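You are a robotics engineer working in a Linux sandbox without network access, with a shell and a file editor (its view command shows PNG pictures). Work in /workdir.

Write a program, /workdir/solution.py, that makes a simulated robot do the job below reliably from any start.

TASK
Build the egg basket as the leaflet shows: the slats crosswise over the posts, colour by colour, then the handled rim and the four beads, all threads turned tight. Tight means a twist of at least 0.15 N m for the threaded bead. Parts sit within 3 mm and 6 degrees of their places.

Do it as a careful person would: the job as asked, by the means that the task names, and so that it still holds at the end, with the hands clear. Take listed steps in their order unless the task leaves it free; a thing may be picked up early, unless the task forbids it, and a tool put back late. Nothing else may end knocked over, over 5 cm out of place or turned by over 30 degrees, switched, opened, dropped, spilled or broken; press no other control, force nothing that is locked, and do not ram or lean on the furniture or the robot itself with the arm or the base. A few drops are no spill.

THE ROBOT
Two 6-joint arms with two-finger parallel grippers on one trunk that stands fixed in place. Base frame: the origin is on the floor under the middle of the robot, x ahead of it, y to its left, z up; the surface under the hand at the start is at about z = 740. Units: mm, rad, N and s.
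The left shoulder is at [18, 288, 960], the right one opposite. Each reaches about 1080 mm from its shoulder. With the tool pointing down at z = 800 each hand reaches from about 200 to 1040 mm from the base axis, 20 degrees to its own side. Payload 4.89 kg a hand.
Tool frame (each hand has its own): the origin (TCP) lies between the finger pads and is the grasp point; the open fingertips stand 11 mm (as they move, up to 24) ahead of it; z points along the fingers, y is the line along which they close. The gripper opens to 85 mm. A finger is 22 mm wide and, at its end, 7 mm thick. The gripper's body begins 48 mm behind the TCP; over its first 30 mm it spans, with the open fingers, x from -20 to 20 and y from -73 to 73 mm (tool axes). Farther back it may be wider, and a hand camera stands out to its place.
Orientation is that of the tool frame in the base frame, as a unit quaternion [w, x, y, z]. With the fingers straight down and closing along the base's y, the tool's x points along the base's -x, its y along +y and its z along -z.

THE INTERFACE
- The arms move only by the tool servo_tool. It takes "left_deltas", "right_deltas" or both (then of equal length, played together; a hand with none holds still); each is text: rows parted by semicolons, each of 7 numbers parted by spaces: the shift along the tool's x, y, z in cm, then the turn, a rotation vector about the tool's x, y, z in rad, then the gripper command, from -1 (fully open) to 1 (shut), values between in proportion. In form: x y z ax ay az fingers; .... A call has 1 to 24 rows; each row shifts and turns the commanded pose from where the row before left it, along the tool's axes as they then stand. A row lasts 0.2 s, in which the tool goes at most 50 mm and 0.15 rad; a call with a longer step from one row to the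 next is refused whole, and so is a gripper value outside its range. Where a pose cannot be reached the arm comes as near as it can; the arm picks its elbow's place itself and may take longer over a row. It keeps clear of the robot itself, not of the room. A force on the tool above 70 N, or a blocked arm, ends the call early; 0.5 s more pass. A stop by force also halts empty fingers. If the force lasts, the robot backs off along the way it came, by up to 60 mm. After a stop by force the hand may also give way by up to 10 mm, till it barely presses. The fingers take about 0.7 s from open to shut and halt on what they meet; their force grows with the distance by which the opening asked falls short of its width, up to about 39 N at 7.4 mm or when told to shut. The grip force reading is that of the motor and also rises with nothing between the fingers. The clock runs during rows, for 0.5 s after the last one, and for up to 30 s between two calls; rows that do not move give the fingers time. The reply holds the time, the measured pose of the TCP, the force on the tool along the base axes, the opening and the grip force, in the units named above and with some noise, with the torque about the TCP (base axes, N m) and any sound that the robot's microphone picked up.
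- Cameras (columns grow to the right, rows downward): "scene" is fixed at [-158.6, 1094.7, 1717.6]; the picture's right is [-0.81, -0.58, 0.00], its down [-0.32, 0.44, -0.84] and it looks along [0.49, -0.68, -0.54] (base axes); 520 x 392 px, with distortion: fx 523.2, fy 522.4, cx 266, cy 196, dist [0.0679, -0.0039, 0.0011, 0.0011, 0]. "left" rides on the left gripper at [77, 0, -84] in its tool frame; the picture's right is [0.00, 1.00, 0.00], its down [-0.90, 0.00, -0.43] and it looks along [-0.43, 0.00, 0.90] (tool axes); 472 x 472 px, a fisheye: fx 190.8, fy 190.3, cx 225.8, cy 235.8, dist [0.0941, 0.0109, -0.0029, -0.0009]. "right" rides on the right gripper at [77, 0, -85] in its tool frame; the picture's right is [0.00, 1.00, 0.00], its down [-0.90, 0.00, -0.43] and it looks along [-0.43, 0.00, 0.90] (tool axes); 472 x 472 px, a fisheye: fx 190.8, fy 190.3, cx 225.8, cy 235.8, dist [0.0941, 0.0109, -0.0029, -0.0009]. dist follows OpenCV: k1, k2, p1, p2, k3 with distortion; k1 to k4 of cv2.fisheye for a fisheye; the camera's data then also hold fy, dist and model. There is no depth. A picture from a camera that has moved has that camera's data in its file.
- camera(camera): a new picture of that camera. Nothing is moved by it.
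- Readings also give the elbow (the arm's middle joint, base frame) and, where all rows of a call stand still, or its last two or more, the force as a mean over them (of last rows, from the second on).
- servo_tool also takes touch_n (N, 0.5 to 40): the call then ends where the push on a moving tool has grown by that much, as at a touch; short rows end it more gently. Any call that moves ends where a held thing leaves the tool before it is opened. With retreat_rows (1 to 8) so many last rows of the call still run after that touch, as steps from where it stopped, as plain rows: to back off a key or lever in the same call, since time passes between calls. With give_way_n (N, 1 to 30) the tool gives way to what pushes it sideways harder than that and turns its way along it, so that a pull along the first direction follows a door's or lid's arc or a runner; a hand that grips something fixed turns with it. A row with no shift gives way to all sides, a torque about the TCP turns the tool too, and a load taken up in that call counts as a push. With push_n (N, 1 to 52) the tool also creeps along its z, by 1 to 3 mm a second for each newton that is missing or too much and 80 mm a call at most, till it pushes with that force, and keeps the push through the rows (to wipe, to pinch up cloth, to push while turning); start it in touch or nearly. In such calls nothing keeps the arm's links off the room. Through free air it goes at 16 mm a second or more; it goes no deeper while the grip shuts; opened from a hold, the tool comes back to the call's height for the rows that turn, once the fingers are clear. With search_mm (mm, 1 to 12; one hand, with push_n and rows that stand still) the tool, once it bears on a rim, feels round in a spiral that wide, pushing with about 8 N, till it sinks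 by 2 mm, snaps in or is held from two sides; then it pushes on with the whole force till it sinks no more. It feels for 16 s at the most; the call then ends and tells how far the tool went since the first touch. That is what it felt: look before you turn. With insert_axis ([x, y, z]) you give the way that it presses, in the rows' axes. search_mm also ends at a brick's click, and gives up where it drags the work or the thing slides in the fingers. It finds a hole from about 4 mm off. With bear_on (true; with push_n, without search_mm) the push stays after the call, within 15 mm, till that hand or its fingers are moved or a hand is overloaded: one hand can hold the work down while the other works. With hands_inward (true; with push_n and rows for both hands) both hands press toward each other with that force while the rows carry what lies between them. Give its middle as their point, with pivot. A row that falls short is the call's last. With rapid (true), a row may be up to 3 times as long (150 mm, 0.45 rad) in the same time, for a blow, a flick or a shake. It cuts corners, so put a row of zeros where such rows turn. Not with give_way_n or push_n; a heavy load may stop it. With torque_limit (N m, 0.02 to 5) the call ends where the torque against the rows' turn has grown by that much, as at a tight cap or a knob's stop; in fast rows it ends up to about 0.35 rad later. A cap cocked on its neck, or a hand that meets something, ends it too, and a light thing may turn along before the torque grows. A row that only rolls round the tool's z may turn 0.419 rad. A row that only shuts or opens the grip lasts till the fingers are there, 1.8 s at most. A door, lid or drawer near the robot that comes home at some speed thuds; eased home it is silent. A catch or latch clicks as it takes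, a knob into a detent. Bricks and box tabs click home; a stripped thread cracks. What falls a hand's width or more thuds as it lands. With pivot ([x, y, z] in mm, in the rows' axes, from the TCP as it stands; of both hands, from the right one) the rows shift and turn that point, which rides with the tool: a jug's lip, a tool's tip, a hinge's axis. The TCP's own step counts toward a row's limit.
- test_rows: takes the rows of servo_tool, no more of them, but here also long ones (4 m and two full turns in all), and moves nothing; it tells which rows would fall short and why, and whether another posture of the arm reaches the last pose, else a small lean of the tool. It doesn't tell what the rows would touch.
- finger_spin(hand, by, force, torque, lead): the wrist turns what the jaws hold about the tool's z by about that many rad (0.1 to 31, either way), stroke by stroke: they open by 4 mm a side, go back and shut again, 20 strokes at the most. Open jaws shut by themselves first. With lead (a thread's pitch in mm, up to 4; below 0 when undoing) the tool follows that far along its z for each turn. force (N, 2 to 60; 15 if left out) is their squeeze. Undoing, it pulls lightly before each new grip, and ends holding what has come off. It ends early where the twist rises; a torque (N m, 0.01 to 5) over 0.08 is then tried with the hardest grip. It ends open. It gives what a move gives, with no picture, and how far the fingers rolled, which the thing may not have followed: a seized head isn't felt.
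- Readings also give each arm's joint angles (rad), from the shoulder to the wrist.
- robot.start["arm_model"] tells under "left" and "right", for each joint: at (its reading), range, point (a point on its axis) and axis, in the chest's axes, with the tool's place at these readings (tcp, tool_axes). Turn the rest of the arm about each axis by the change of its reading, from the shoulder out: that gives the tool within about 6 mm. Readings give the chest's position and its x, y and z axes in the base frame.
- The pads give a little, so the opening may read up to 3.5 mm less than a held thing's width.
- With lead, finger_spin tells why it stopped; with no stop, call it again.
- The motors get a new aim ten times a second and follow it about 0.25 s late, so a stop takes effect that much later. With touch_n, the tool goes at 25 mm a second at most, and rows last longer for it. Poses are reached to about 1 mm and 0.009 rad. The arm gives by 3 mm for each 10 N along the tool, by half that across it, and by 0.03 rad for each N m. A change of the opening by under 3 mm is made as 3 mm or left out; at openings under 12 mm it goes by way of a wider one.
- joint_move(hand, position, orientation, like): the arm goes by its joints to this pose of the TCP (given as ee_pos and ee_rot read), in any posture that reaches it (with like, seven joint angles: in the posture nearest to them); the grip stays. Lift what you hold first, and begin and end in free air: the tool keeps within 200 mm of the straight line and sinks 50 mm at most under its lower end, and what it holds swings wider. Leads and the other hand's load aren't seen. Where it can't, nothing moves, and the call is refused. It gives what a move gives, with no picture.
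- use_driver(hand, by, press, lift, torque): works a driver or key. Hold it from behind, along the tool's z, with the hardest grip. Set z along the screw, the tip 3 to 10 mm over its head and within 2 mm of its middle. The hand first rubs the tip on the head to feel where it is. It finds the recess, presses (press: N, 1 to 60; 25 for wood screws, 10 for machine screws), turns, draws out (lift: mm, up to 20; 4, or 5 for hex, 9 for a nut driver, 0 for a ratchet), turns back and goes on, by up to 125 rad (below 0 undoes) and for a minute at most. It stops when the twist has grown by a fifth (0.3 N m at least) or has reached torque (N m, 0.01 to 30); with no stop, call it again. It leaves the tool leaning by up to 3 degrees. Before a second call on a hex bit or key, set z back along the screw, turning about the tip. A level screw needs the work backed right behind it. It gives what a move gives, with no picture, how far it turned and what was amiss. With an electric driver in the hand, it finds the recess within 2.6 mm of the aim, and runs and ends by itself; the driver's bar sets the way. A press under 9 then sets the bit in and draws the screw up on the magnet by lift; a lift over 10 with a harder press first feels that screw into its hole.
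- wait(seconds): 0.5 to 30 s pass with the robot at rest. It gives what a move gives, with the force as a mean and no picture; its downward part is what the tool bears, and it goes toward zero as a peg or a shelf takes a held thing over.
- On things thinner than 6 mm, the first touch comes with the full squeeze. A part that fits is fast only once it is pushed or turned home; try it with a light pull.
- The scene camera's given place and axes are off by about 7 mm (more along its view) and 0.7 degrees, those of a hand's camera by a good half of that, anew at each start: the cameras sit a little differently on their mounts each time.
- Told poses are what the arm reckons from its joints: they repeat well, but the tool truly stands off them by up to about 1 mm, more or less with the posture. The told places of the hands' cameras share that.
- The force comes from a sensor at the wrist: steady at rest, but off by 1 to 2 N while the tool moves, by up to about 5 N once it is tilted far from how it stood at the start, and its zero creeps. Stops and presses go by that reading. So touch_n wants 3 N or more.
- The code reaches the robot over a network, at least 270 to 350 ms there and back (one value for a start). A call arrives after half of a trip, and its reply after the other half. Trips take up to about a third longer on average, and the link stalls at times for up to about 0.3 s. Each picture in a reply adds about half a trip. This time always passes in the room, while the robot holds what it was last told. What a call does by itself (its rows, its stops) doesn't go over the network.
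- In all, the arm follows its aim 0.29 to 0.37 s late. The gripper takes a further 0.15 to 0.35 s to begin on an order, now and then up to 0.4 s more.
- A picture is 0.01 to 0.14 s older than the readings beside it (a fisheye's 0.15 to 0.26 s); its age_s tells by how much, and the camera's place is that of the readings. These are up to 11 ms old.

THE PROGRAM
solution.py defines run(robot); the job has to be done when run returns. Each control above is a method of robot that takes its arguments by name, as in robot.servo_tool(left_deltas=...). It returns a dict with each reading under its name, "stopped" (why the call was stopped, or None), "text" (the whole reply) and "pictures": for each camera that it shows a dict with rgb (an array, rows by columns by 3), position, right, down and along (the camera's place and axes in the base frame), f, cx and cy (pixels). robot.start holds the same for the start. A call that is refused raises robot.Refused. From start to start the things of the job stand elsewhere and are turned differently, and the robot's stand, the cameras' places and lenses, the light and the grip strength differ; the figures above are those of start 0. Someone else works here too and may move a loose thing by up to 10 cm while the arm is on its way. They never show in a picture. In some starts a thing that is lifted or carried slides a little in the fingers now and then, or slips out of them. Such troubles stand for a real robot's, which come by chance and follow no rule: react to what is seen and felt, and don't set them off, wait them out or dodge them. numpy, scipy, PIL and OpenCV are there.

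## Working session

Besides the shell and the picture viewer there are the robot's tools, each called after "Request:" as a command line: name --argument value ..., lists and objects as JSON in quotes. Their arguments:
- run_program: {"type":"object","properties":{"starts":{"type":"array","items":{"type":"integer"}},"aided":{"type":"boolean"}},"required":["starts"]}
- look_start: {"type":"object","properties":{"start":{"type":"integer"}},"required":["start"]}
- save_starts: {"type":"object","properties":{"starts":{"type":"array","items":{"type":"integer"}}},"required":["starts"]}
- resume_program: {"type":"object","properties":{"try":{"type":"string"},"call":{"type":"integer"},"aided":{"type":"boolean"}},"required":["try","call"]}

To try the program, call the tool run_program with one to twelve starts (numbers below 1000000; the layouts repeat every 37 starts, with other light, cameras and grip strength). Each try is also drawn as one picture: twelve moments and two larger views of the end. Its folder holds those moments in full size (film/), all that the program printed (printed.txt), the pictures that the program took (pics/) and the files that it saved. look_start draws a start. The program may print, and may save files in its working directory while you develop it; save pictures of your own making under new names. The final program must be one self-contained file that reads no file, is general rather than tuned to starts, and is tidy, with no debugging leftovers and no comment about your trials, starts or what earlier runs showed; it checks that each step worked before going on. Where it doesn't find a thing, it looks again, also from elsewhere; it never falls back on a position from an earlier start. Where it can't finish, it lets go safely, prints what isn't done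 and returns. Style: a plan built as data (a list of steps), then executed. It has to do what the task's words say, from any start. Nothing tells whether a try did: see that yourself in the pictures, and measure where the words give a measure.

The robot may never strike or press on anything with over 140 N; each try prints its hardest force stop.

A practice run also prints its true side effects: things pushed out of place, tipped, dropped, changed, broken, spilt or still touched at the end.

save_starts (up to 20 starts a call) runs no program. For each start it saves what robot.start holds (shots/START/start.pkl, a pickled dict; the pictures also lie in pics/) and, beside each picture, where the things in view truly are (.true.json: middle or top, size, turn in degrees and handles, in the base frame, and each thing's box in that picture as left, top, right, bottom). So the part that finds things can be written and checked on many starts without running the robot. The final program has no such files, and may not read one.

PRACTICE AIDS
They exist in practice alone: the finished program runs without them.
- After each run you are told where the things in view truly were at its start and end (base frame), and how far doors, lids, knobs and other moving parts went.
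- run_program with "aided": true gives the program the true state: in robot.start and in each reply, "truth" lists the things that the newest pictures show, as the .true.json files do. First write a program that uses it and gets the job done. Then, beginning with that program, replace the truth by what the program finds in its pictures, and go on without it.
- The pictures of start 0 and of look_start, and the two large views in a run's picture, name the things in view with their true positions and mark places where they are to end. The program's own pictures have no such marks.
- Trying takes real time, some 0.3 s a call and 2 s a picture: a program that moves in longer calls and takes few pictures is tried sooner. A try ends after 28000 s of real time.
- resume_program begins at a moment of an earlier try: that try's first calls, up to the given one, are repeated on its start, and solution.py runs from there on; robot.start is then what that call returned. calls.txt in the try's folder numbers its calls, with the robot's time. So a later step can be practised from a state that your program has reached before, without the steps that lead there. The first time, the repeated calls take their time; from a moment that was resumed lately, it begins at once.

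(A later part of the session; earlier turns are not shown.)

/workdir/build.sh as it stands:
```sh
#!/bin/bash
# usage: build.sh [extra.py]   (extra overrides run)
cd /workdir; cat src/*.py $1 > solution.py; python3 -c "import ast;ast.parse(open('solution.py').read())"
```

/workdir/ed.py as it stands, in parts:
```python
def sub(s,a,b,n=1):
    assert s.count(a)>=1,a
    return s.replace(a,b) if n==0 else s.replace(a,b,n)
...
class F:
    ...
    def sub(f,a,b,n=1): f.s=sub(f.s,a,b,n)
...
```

```bash
cd /workdir; cat src/b_fitting.py src/c_finding.py
```

```text
# ---------------------------------------------------------------- pictures and outline fitting

class View:
    """One picture of a hand's fisheye camera."""

    def __init__(self, picture, hand):
        self.hand = hand
        self.lens = picture
        self.light = ((np.asarray(picture["rgb"]) / 255.0) ** 2.2).astype(np.float32)
        self.told = camera_pose(picture)
        self.tool = self.told @ inverse(hand.mount)
        self.fingers = finger_blocks(hand.opening)

    @property
    def camera(self):
        return self.told @ twist(self.hand.mount_error)

    def project(self, points):
        camera = self.camera
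        x, y, z = np.moveaxis((points - camera[:3, 3]) @ camera[:3, :3], -1, 0)
        off_axis = np.hypot(x, y) + 1e-9
        angle = np.arctan2(off_axis, z)
        bent = np.polyval([*self.lens["dist"][3::-1], 1], np.minimum(angle, 1.5) ** 2)
        scale = angle * bent / off_axis
        return np.stack([self.lens["f"] * scale * x + self.lens["cx"],
                         self.lens["fy"] * scale * y + self.lens["cy"]], -1)

    def sample(self, pixels):
        pixels = pixels.astype(np.float32)
        return cv2.remap(self.light, pixels[..., 0], pixels[..., 1], cv2.INTER_CUBIC)

    def in_field(self, pixels):
        size = np.array(self.light.shape[1::-1])
        from_axis = length(pixels - (self.lens["cx"], self.lens["cy"]))
        return (from_axis < 0.47 * size.min()) & ((pixels > 4) & (pixels < size - 5)).all(-1)

    def past_fingers(self, points, margin=2.0):
        back = inverse(self.tool)
        points, eye = carry(back, points), carry(back, self.camera[:3, 3])
        return ~np.any([block.hides(points, eye, margin) for block in self.fingers], axis=0)

    def shows(self, part):
        return part.holder is None or part.holder is self.hand


def camera_pose(picture):
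    pose = frame(picture["position"])
    axes = np.array([picture["right"], picture["down"], picture["along"]], float).T
    pose[:3, :3] = Rotation.from_matrix(axes).as_matrix()
    return pose


def visible_outline(view, part, parts):
    """The samples of the part's outline that nothing hides in this view, in the part's frame."""
    place, eye = part.place(view.tool), view.camera[:3, 3]
    samples = np.vstack(part.shape.outline(carry(inverse(place), eye)))
    points = carry(place, samples[:, :3])
    seen = view.in_field(view.project(points)) & view.past_fingers(points)
    for other in {part, *parts}:
        if view.shows(other) and seen.any():
            back = inverse(other.place(view.tool))
            own_points, own_eye = carry(back, points), carry(back, eye)
            built = other is not part and (other.base is not None or other is part.base)
            margin = -0.3 if built else 1.0
            for block in other.shape.blocks:
                hidden = block.hides(own_points, own_eye, margin)
                seen &= ~hidden | ((other is part) & (samples[:, 7] == block.group))
    return samples[seen]


def find_edges(view, pixels, normals, reach):
    """For each pixel, the offset along its normal to the best edge nearby, and its contrast."""
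    steps = np.arange(-reach - 1.5, reach + 1.51, 0.25)
    line = pixels[:, None] + steps[None, :, None] * normals[:, None]
    sideways = (normals[:, ::-1] * (-1, 1))[:, None]
    profile = sum(view.sample(line + k * sideways) for k in (-0.8, 0, 0.8)) / 3
    slope = 4 * gaussian_filter1d(profile, 2.0, axis=1, order=1)
    slope = length(slope / np.sqrt(np.abs(profile.mean(1, keepdims=True)) + 0.01))
    peak = np.zeros(slope.shape, bool)
    peak[:, 5:-5] = (slope[:, 5:-5] >= slope[:, 4:-6]) & (slope[:, 5:-5] > slope[:, 6:-4])
    best = np.clip((slope * peak * np.exp(-0.5 * (steps / reach) ** 2)).argmax(1), 1, len(steps) - 2)
    before, at, after = (slope[np.arange(len(best)), best + k] for k in (-1, 0, 1))
    offset = steps[best] + 0.125 * np.clip((before - after) / (before - 2 * at + after - 1e-9), -1, 1)
    return offset, at * peak.any(1)


class Match:
    """A part's outline samples in one view, paired with the edges found there."""
    FAINT, CLEAR = 0.025, 0.08

    def __init__(self, view, part, parts, reach):
        self.view, self.part = view, part
        samples = visible_outline(view, part, parts)
        self.points, self.count = samples[:, :3], len(samples)
        if self.count:
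            self.expected = pixels = self.pixels(self.points)
            tangents = unit(self.pixels(self.points + 0.1 * samples[:, 3:6]) - pixels)
            self.normals = tangents[:, ::-1] * (1, -1)
            offset, contrast = find_edges(view, pixels, self.normals, reach)
            self.edges = pixels + offset[:, None] * self.normals
            self.worth = samples[:, 6]
            self.clarity = (contrast > self.FAINT) * np.minimum(contrast / self.CLEAR, 1)

    def pixels(self, points):
        return self.view.project(carry(self.part.place(self.view.tool), points))

    def misses(self):
        return ((self.pixels(self.points) - self.edges) * self.normals).sum(1)


def match_all(views, group, parts, reach):
    """Matches for a group of parts; a sample counts for little where a neighbouring edge could be taken for its own."""
    matches = []
    for view in views:
        own = [m for m in (Match(view, part, parts, reach) for part in group if view.shows(part)) if m.count]
        for m in own:
            way = np.vstack([other.expected for other in own]) - m.expected[:, None]
            parallel = np.abs(m.normals @ np.vstack([other.normals for other in own]).T) > 0.97
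            across = np.abs((way * m.normals[:, None]).sum(-1))
            beside = parallel & (across > 0.8) & (across < reach + 1.5) & (length(way) < reach + 6)
            m.worth = m.worth * np.where(beside.any(1), 0.3, 1.0)
        matches += own
    return matches


def agreement(views, part, parts, tolerance=0.8):
    """The share of the visible outline of a part, and of all seated on it, that lies on an edge."""
    matches = match_all(views, [part] + [other for other in parts if other.base is part], parts, 1.5)
    hits = sum(m.worth ** 2 @ (np.sqrt(m.clarity) * (np.abs(m.misses()) < tolerance)) for m in matches)
    return hits / max(sum(m.worth @ m.worth for m in matches), 10)


def fit(views, slack, parts, reaches=(4.0, 2.5, 1.5, 1.2), hand=None):
    """Moves the parts in `slack` until their outlines lie on the edges in the views.

    `slack` gives the likely error of each part's three shifts and three turns: about the TCP
    for a held part, else about its middle. Parts seated on a base move with it.
    With `hand`, the mounting error of that hand's camera is fitted as well.
    """
    free = list(slack)
    first = [part.pose for part in free]
    pivots = [frame(carry(part.pose, part.shape.middle) * (part.holder is None)) for part in free]
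    spread = np.concatenate([slack[part] for part in free] + [MOUNT_SLACK] * (hand is not None))
    first_error = None if hand is None else hand.mount_error
    riders = [part for part in parts if part.base in slack and part not in slack]

    def assume(values):
        for k, (part, pose, pivot) in enumerate(zip(free, first, pivots)):
            part.pose = pivot @ twist(values[6 * k:6 * k + 6]) @ inverse(pivot) @ pose
        if hand is not None:
            hand.mount_error = first_error + values[-6:]

    values, live = np.zeros(len(spread)), np.flatnonzero(spread)
    for reach in reaches:
        matches = match_all(views, free + riders, parts, reach)
        if not matches:
            return
        trust = np.concatenate([m.worth * m.clarity * (0.8 if m.part in riders else 1.0) for m in matches])

        def misses(at):
            assume(at)
            return np.concatenate([m.misses() for m in matches])

        now = misses(values)
        slopes = np.stack([(misses(values + 1e-3 * spread * (np.arange(len(spread)) == k)) - now) * 1e3
                           for k in live], 1)
        start = values[live] / spread[live]
        step, scale = np.zeros(len(live)), 0.25 * reach
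        for _ in range(8):
            weight = trust ** 2 / (scale ** 2 + (now + slopes @ step) ** 2)
            normal = slopes.T @ (weight[:, None] * slopes) + np.eye(len(live))
            step = -np.linalg.solve(normal, slopes.T @ (weight * now) + start)
        values[live] += step * spread[live]
        assume(values)


def hole_direction(view, middle):
    """The direction from a bead's middle to its black hole, if this view shows the hole."""
    spokes = unit(np.stack(np.meshgrid(*3 * [np.arange(-5.5, 6)]), -1).reshape(-1, 3))
    points = middle + BEAD_HEIGHT / 2 * spokes
    seen = (spokes @ unit(view.camera[:3, 3] - middle) > 0.35) & view.past_fingers(points)
    if not seen.any():
        return None
    blue = view.sample(view.project(points[seen])[None])[0, :, 2]
    black = blue < 0.05 * np.median(blue)
    return unit(spokes[seen][black].mean(0)) if black.sum() > 2 else None


MOUNT_SLACK = np.array([4.0, 4.0, 4.0, 0.008, 0.008, 0.008])
ON_TABLE = np.array([5.0, 5.0, 0.3, 0.0, 0.0, 0.08])
ASTRAY = np.array([5.0, 5.0, 5.0, 0.1, 0.1, 0.08])


# ---------------------------------------------------------------- finding parts by colour

CELL = 3.0
GRID = np.stack(np.meshgrid(np.arange(210, 1200, CELL), np.arange(-600, 600, CELL), indexing="ij"), -1)
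HUES = {"green": (85, 165), "yellow": (39, 72), "pink": (295, 356), "blue": (195, 245), "wood": (18, 56)}


def disc(diameter):
    return cv2.getStructuringElement(cv2.MORPH_ELLIPSE, (int(diameter / CELL) | 1,) * 2)


def cell_of(points):
    cells = np.round((points[..., :2] - GRID[0, 0]) / CELL).astype(int)
    return tuple(np.moveaxis(np.clip(cells, 0, np.array(GRID.shape[:2]) - 1), -1, 0))


def level_points(points, height):
    return np.concatenate([points, np.full((*points.shape[:-1], 1), height)], -1)


def stencils(shape, pose):
    """Averaging kernels for the inside of a footprint and for a band round it."""
    steps = np.arange(-38, 39) * CELL
    cells = level_points(np.stack(np.meshgrid(steps, steps, indexing="ij"), -1), pose[2, 3] + 4.0)
    distance = np.min([b.distance(carry(inverse(pose), cells)) for b in shape.blocks if b.group == 0], axis=0)
    masks = distance < 0, (distance > 7) & (distance < 16)
    return [(mask / mask.sum()).astype(np.float32) for mask in masks]


class Survey:
    """Plans of the table, merged from several views, that tell each spot's colour."""

    def __init__(self, views, table):
        self.views, self.table = views, table
        self.plans, self.greys = {}, {}
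        self.plan()

    def plan(self, height=6.0):
        """For each colour, the share of the views that show it at each cell of this level."""
        if height not in self.plans:
            cells = level_points(GRID, self.table + height)
            sums, total = dict.fromkeys([*HUES, "white", "table"], 0.0), 1e-9
            for view in self.views:
                pixels = view.project(cells)
                seen = view.in_field(pixels) & view.past_fingers(cells.reshape(-1, 3), 4.0).reshape(GRID.shape[:2])
                weight = seen * (300 / length(cells - view.camera[:3, 3])) ** 4
                total = total + weight
                light = view.sample(pixels)
                if view not in self.greys:
                    self.greys[view] = np.median(light[(weight > 0.25 * weight.max()) & (GRID[..., 0] > 440)], axis=0)
                for colour, mask in colour_masks(light / self.greys[view], disc(48)).items():
                    sums[colour] = sums[colour] + weight * mask
            self.plans[height] = {colour: (sums[colour] / total).astype(np.float32) for colour in sums}
        return self.plans[height]

    def candidates(self, pieces, period, count, least=0.35):
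        """The likeliest poses of a group of pieces, each a shape, a colour and a pose in the group."""
        best, best_yaw = np.zeros(GRID.shape[:2]), np.zeros(GRID.shape[:2])
        for yaw in np.arange(-period / 2, period / 2 + 1e-3, np.radians(5)):
            score = 0.0
            for shape, colour, pose in pieces:
                inside, band = stencils(shape, flat(0, 0, 0, yaw) @ pose)
                score = score + cv2.filter2D(self.plan(pose[2, 3] + 6.0)[colour], -1, inside - band) / len(pieces)
            if len(pieces) == 1:
                score = score * (0.25 + 0.75 * cv2.filter2D(self.plan()["table"], -1, band))
            best_yaw[score > best] = yaw
            best = np.maximum(best, score)
        poses = []
        while len(poses) < count and best.max() > least:
            cell = np.unravel_index(best.argmax(), best.shape)
            poses.append(flat(*GRID[cell], self.table, best_yaw[cell]))
            best[pieces[0][0].gap(poses[-1], GRID) < 10] = 0
        return poses

    def support(self, colour, parts, foreign):
        """A function that rates points: 1 where the views show this colour on nothing known, 0 on bare table."""
        ratings = {}
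        for view in self.views:
            known = np.ones(view.light.shape[:2], np.uint8)
            pixels = view.project(level_points(GRID[foreign < -12], self.table))
            known[tuple(np.int32(pixels[view.in_field(pixels)]).T[::-1])] = 0
            known = cv2.erode(known, np.ones((5, 5)))
            for part in parts:
                for block in part.shape.blocks if part.colour == colour else ():
                    corners = carry(part.place(), Block(block.pose, block.half + 2).points(20.0))
                    cv2.fillConvexPoly(known, cv2.convexHull(np.int32(view.project(corners))), 1)
            masks = colour_masks(view.light / self.greys[view], disc(130))
            rating = np.where(known, 0.3, 0.4 + 0.6 * masks[colour] - 0.4 * masks["table"])
            ratings[view] = cv2.GaussianBlur(rating.astype(np.float32), (0, 0), 1.0)

        def rate(points):
            total, weights = 0.2, 0.5
            for view, rating in ratings.items():
                pixels = view.project(points).astype(np.float32)
                weight = view.in_field(pixels) * (300 / length(points - view.camera[:3, 3])) ** 2
                total, weights = total + weight * cv2.remap(rating, pixels, None, cv2.INTER_LINEAR), weights + weight
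            return total / weights * (points[..., 2] > self.table - 1) * (foreign[cell_of(points)] < 20)
        return rate

    def stray_pose(self, shape, colour, parts, foreign):
        """The pose, however tilted or raised, at which the shape best covers what is left of its colour."""
        rate, random = self.support(colour, parts, foreign), np.random.default_rng(0)
        spots = random.uniform((300, -540, self.table), (1050, 540, self.table + 110), (800, 800, 3))
        spots = spots.reshape(-1, 3)[np.argsort(-rate(spots).ravel())[:400]]
        points = shape.points[(shape.points[:, 2] == 8) | (shape is not RIM)]  # shaded white looks like the table
        centre = points.mean(0)
        points = 0.97 * (random.choice(points, 120) - centre)
        turns = Rotation.from_euler("zyx", random.normal(0, (PI, 0.3, 0.3), (16000, 3)))
        centres = random.choice(spots, len(turns)) - turns.apply(random.choice(points, len(turns)))
        for spread in 0.85 ** np.arange(16):
            axes = turns.as_matrix().transpose(0, 2, 1)
            score = rate(centres[:, None] + points @ axes).mean(1) * (axes[:, 2, 2] > 0.5)
            best = np.argsort(-score)[:100].repeat(20)
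            shift, turn = random.normal(0, spread, (2, len(best), 3)) * (np.arange(len(best)) % 20 > 0)[:, None]
            centres = centres[best] + 6 * shift
            turns = Rotation.from_rotvec(0.12 * turn) * turns[best]
        return frame(centres[0], turns[0].as_rotvec() * (shape is not BEAD)) @ frame(-centre)

    def foreign(self, parts):
        """How deep each cell lies in anything that is neither bare table nor a part; below 0 outside."""
        covered = cv2.medianBlur((self.plan()["table"] < 0.55).astype(np.uint8), 3)
        for part in parts:
            margin = 35 if part.base or part.pose[2, 3] > self.table + 3 else 14
            covered[part.shape.gap(part.place(), GRID) < margin] = 0
        covered = cv2.morphologyEx(cv2.morphologyEx(covered, cv2.MORPH_CLOSE, disc(26)), cv2.MORPH_OPEN, disc(44))
        inward, outward = (cv2.distanceTransform(mask, cv2.DIST_L2, 5) for mask in (covered, 1 - covered))
        return CELL * (inward - outward)

    def grain_is_crosswise(self, board):
        """Whether the wood's stripes run along the y axis of this pose."""
        steps = np.arange(-42.0, 42.1, 1.0)
        patch = carry(board, level_points(np.stack(np.meshgrid(steps, steps, indexing="ij"), -1), BOARD_TOP))
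        stripes = np.zeros(2)
        for view in self.views:
            pixels = view.project(patch)
            if view.in_field(pixels).all() and view.past_fingers(patch.reshape(-1, 3)).all():
                shade = np.log(np.abs(view.sample(pixels)[..., 2]) + 0.01)
                for axis in (0, 1):
                    profile = np.median(shade, axis)
                    stripes[axis] += np.abs(profile - gaussian_filter1d(profile, 6.0)).mean()
        return stripes[1] > stripes[0]


def colour_masks(light, patch):
    """Sorts light, given as a share of the table's grey, by colour; white things are narrower than the patch."""
    ratio = np.maximum(light, 1e-3) ** (1 / 2.2)
    hue, saturation, value = np.moveaxis(cv2.cvtColor(ratio.astype(np.float32), cv2.COLOR_RGB2HSV), -1, 0)
    masks = {colour: (hue > low) & (hue < high) & (saturation > 0.15) & (value > 0.35)
             for colour, (low, high) in HUES.items()}
    smooth = cv2.blur(value, (2, 2))
    ground = cv2.morphologyEx(smooth, cv2.MORPH_OPEN, patch)
    masks["white"] = (saturation < 0.15) & (smooth > 1.12 * ground) & (value > 1.05)
    masks["table"] = (saturation < 0.12) & (value > 0.55) & (value < 1.2) & ~masks["white"]
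    return masks
```

```bash
cd /workdir && cat src/e_grasps.py; awk 'length>120' src/*.py; python3 - <<'E'
import ast,re,glob
src=''.join(open(f).read() for f in sorted(glob.glob('src/*.py')))
t=ast.parse(src)
names=set()
for n in ast.walk(t):
    if isinstance(n,(ast.FunctionDef,ast.ClassDef)): names.add(n.name)
    if isinstance(n,ast.Assign):
        for g in n.targets:
            for m in ast.walk(g):
                if isinstance(m,ast.Name): names.add(m.id)
                if isinstance(m,ast.Attribute): names.add(m.attr)
    if isinstance(n,(ast.Import,ast.ImportFrom)):
        for a in n.names: names.add(a.asname or a.name)
print([n for n in names if len(re.findall(r'\b'+re.escape(n)+r'\b',src))<2])
for f in ast.walk(t):
    if isinstance(f,ast.FunctionDef):
        st={m.id for m in ast.walk(f) if isinstance(m,ast.Name) and isinstance(m.ctx,ast.Store)}|{a.arg for a in f.args.args}
        ld={m.id for m in ast.walk(f) if isinstance(m,ast.Name) and isinstance(m.ctx,ast.Load)}
        u=st-ld-{'_'}
        if u: print(f.name,u)
E
```

```text
# ---------------------------------------------------------------- choosing grasps and places

MOUNT, MOVE, DRAG = "mount", "move", "drag"


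@dataclass
class Grasp:
    tool: np.ndarray    # in the part's frame
    width: float
    cost: float
    uses: tuple = (MOVE,)

    @property
    def opening(self):
        return 0.0 if DRAG in self.uses else self.width + 18.0


def grasp_at(point, yaw, lean, width, deepest, cost=0.0, mounts=True):
    """Fingers round this point, their tips up to `deepest` past it but clear of the table."""
    depth = min(deepest, (point[2] - 2.0 - 11 * abs(np.sin(lean))) / np.cos(lean))
    tool = pointing_down(*point, yaw, lean) @ frame((0, 0, depth - fingertip(width)))
    return Grasp(tool, width, cost + 3 * abs(lean), (MOVE, MOUNT) if mounts and lean == 0 else (MOVE,))


def turning_grasp(lean):
    """Taken at one of TURNING_LEANS and set down at the other, a bead makes a quarter turn."""
    return Grasp(pointing_down(*BEAD.middle, 0, lean) @ frame((0, 0, 3.0 - fingertip(26))), 26, 3.0)


def drags(height):
    """The shut fingertips, just over a slat's top."""
    return [Grasp(pointing_down(x, 0, height + 3 + fingertip(0.0), yaw), 0.0, abs(x) / 10, (DRAG,))
            for x in (0, 25, -25) for yaw in (0, PI / 2)]


TURNING_LEANS = (0.6, -0.95)
LEANS = (0.0, 0.2, 0.4, 0.6)
GRASPS = {
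    SLAT: [grasp_at((x, 0, 6), 0, lean, 18, 3.7, abs(x) / 20) for x in (0, 22, -22) for lean in LEANS[:3]]
    + [grasp_at((x, 0, 6), 0, lean, 18, 0.0, 3.0, False) for x in (0, 22, -22, 50, -50) for lean in LEANS[::2]]
    + drags(SLAT_HEIGHT),
    SLAT_ON_EDGE: [grasp_at((x, 0, 9), 0, lean, 12, -2.5, abs(x) / 20)
                   for x in (0, 22, -22, 50, -50) for lean in LEANS[:3]] + drags(SLAT_WIDTH),
    BEAD: [grasp_at((0, 0, 12), 0, lean, 26, 5.0) for lean in LEANS]
    + [grasp_at((-5, 0, 12), 0, lean, 26, 2.0, 2.5, False) for lean in LEANS]
    + [turning_grasp(lean + over) for lean in TURNING_LEANS for over in (0, PI)],
    RIM: [grasp_at((0, 0, 96), 0, lean, 16, 12.0) for lean in LEANS[:3]]
    + [grasp_at((POST, y, 4), yaw, lean, 22, 2.5, 1.0, False)
       for y, yaw in ((-19, PI / 2), (19, -PI / 2)) for lean in LEANS[1:]],
    BOARD: [grasp_at((POST, y, 40), np.arctan2(y, POST) + side + skew, lean, 8, 22.0, 2 * abs(skew))
            for y in (POST, -POST) for side in (PI / 2, -PI / 2) for skew in (0, 0.45, -0.45) for lean in LEANS[:2]],
}


UPRIGHT = [(0, 0)]
RIGHTING = defaultdict(lambda: [UPRIGHT], {  # pitches and rolls at which to set a stray part down, the best first
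    SLAT_ON_EDGE: [[(0, 0.85), (0, -0.85)]], BEAD: [UPRIGHT, [(PI / 2, 0), (-PI / 2, 0)]]})


def alike_poses(shape, pose):
    """The poses that put a part in the same place."""
    count = 12 if shape is BEAD else 2
    return [pose @ flat(0, 0, 0, 2 * PI * k / count) for k in range(count)]


def resting_poses(shape, place, turns):
    """The poses in which a part, turned over in one of these ways, touches the table at this place."""
    tipped = [shape.tipped((0, 0, 0), 0.0, *turn) for turn in turns]
    touching = [raised(pose, -carry(pose, shape.points)[:, 2].min()) for pose in tipped]
    return [spot @ pose for spot, pose in product(alike_poses(shape, place), touching)]


@cache
def gripper_blocks(opening):
    return finger_blocks(opening) + [CAMERA_BLOCK, WRIST_BLOCK]


@cache
def gripper_points(opening):
    return np.vstack([block.points(30.0) for block in gripper_blocks(opening)])


def clearance(tool, opening, points):
    points = carry(inverse(tool), points)
    near = points[(np.abs(points - (20, 0, -145)) < (100, 100, 190)).all(1)]
    return min([15.0] + [block.distance(near).min() for block in gripper_blocks(opening) if len(near)])


def strain(hand, tool):
    """How awkward a pose is for the arm; infinite if it cannot take it."""
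    spare, roll = hand.spare_reach(tool), abs(hand.roll(tool))
    if spare < 10 or roll > 2.4 or hand.side * tool[1, 3] < -200 or tool[2, 2] > -0.5:
        return np.inf
    return 0.2 * roll ** 2 + 3 * abs(tool[2, 1]) + max(0.0, 1 - spare / 60) - hand.side * tool[1, 3] / 500


@dataclass
class Transfer:
    """A way to take a part from one pose to another."""
    hand: Hand
    part: Part
    grasp: Grasp
    start: np.ndarray
    goal: np.ndarray
    cost: float


class Table:
    """The table with what is known to be on it."""

    def __init__(self, height):
        self.height = height
        self.parts = []
        self.foreign = None
        self.variety = 0.0  # how far a choice may differ from the best, so that a failed one is not just repeated
        self.random = np.random.default_rng(0)

    def obstacles(self, without=None):
        return np.vstack([np.empty((0, 3))] + [part.points() for part in self.parts
                                               if part.holder is None and part is not without])

    def relief(self, points):
        """The height of the tallest thing near each of these points."""
        tops, things = np.full(GRID.shape[:2], self.height + BEAD_HEIGHT), self.obstacles()
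        np.maximum.at(tops, cell_of(things), things[:, 2])
        return cv2.dilate(tops, disc(50))[cell_of(points)]

    def is_astray(self, part):
        return part.shape is SLAT_ON_EDGE or lean_of(part.pose) > 0.07 or part.pose[2, 3] > self.height + 3.0

    def backdrop(self):
        """The face of what stands behind the parts, taken to lean back as the leaflet does."""
        cells, depth = GRID[::2, ::2], self.foreign[::2, ::2]
        face = (depth > 0) & (depth < 100) & (cells[..., 0] > 600)
        return np.column_stack([cells[face], self.height + 2.7 * depth[face]])

    def viewpoints(self, hands, point, distance, count):
        """Hands and tool poses that show the point from this far, from directions well apart."""
        things, options, chosen = np.vstack([self.obstacles(), self.backdrop()]), [], []
        for hand, yaw, lean in product(hands, np.arange(12) * PI / 6, (0.1, 0.4)):
            tool = backed(pointing_down(*point, yaw, lean), distance)
            cost = strain(hand, tool) + 2 * abs(lean - distance / 500)
            if np.isfinite(cost) and all(clearance(raised(tool, by), OPEN, things) > 10 for by in (0, 40, 80)):
                options.append((cost, hand, tool))

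        def cost_beside_chosen(option):
            return option[0] + sum(3 * max(0.0, 0.4 + option[2][:2, 0] @ tool[:2, 0]) + (hand is not option[1])
                                   for hand, tool in chosen)

        while options and len(chosen) < count:
            chosen.append(min(options, key=cost_beside_chosen)[1:])
        return chosen

    def crowding(self, tool, grasp, obstacles, backdrop):
        """How tight it is round the open gripper; infinite if it would touch."""
        if carry(tool, gripper_points(grasp.width))[:, 2].min() < self.height + 1.0:
            return np.inf
        room = min(clearance(backed(tool, by), grasp.opening, obstacles) for by in (0, 30, 60))
        if room < 2.5:
            return np.inf
        return max(0.0, 8 - room) / 2 + max(0.0, 12 - clearance(tool, grasp.opening, backdrop)) / 4

    def best_transfer(self, hands, part, goals, use):
        """The least awkward way to bring the part to one of the goals, or None."""
        others, backdrop = self.obstacles(part), self.backdrop()

        def best_of(hand, grasp, poses, crowded):
            best = (np.inf, None)
            for cost, pose in sorted(((strain(hand, pose @ grasp.tool), pose) for pose in poses), key=lambda c: c[0]):
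                if cost < best[0] and crowded:
                    obstacles = np.vstack([others, carry(pose, part.shape.points)])
                    cost += self.crowding(pose @ grasp.tool, grasp, obstacles, backdrop)
                best = min(best, (cost, pose), key=lambda c: c[0])
            return best

        transfers = []
        for hand, grasp in product(hands, GRASPS[part.shape]):
            if use in grasp.uses:
                taking, start = best_of(hand, grasp, alike_poses(part.shape, part.pose), True)
                if np.isfinite(taking):
                    leaving, goal = best_of(hand, grasp, goals, use != MOUNT)
                    if np.isfinite(leaving):
                        cost = grasp.cost + taking + leaving + self.variety * self.random.random()
                        transfers.append(Transfer(hand, part, grasp, start, goal, cost))
        return min(transfers, key=lambda transfer: transfer.cost, default=None)

    def way_out(self, part, distance=45.0):
        """The level shift along which the part gains most room."""
        others = self.obstacles(part)
        others = others[others[:, 2] > part.pose[2, 3] + 2, :2]

        def room(shift):
            poses = [frame(share * shift) @ part.pose for share in (0.2, 0.4, 0.7, 1.0)]
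            return sum(min(part.shape.gap(pose, others).min(), -self.foreign[cell_of(pose[:2, 3])] - 20)
                       for pose in poses)

        headings = yaw_of(part.pose) + np.arange(12) * PI / 6
        return max((distance * np.array([np.cos(heading), np.sin(heading), 0]) for heading in headings), key=room)

    def free_places(self, part, allowed, home, yaws, room):
        """Free poses for the part among the allowed cells, those with room and near home first."""
        allowed = allowed & (self.foreign < -part.shape.half.max() - 30)
        spots = GRID[::5, ::5][allowed[::5, ::5]]
        others = np.unique(np.round(self.obstacles(part)[:, :2] / 6) * 6, axis=0)
        places = []
        for spot, yaw in product(spots, yaws):
            pose = flat(*spot, self.height, yaw)
            gap = part.shape.gap(pose, others).min(initial=room)
            if gap > 10:
                places.append((8 * (room - gap) + length(spot - home) + 150 * abs(yaw - yaws[0]), pose))
        if not places:
            raise Trouble(f"there is no free place for the {part}")
        return [pose for _, pose in sorted(places, key=lambda place: place[0])]
['__str__']
check_load {'self'}
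regrip {'self'}
quick_strokes {'self'}
```

```bash
cd /workdir && cat ed.py && cp -r src tmp/src_v22 && python3 - <<'E'
from ed import F
with F('f') as f:
    f.sub('''        self.robot = robot
        self.left,''','''        self.robot = robot
        self.setbacks = (Trouble, robot.Refused, ValueError)  # the last: a picture that no pose can be fitted to
        self.left,''')
    f.sub('''            except (Trouble, self.robot.Refused) as trouble:
                print(f"{step.name}''','''            except self.setbacks as trouble:
                print(f"{step.name}''')
    f.sub('''            except (Trouble, self.robot.Refused) as trouble:
                print(f"clearing''','''            except self.setbacks as trouble:
                print(f"clearing''')
E
diff -r tmp/src_v22 src; ./build.sh x_spy.py
```

```text
def sub(s,a,b,n=1):
    assert s.count(a)>=1,a
    return s.replace(a,b) if n==0 else s.replace(a,b,n)
def between(s,a,b): return s[s.index(a):s.index(b,s.index(a))]
class F:
    def __init__(f,k):
        import glob; f.p=glob.glob(f'/workdir/src/{k}_*.py')[0] if len(k)==1 else k
    def __enter__(f): f.s=open(f.p).read(); return f
    def __exit__(f,t,*a):
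        if t is None: open(f.p,'w').write(f.s)
    def sub(f,a,b,n=1): f.s=sub(f.s,a,b,n)
    def span(f,a,b,new): f.s=sub(f.s,between(f.s,a,b),new)
diff -r tmp/src_v22/f_job.py src/f_job.py
34a35
>         self.setbacks = (Trouble, robot.Refused, ValueError)  # the last: a picture that no pose can be fitted to
631c632
<             except (Trouble, self.robot.Refused) as trouble:
---
>             except self.setbacks as trouble:
639c640
<             except (Trouble, self.robot.Refused) as trouble:
---
>             except self.setbacks as trouble:
```

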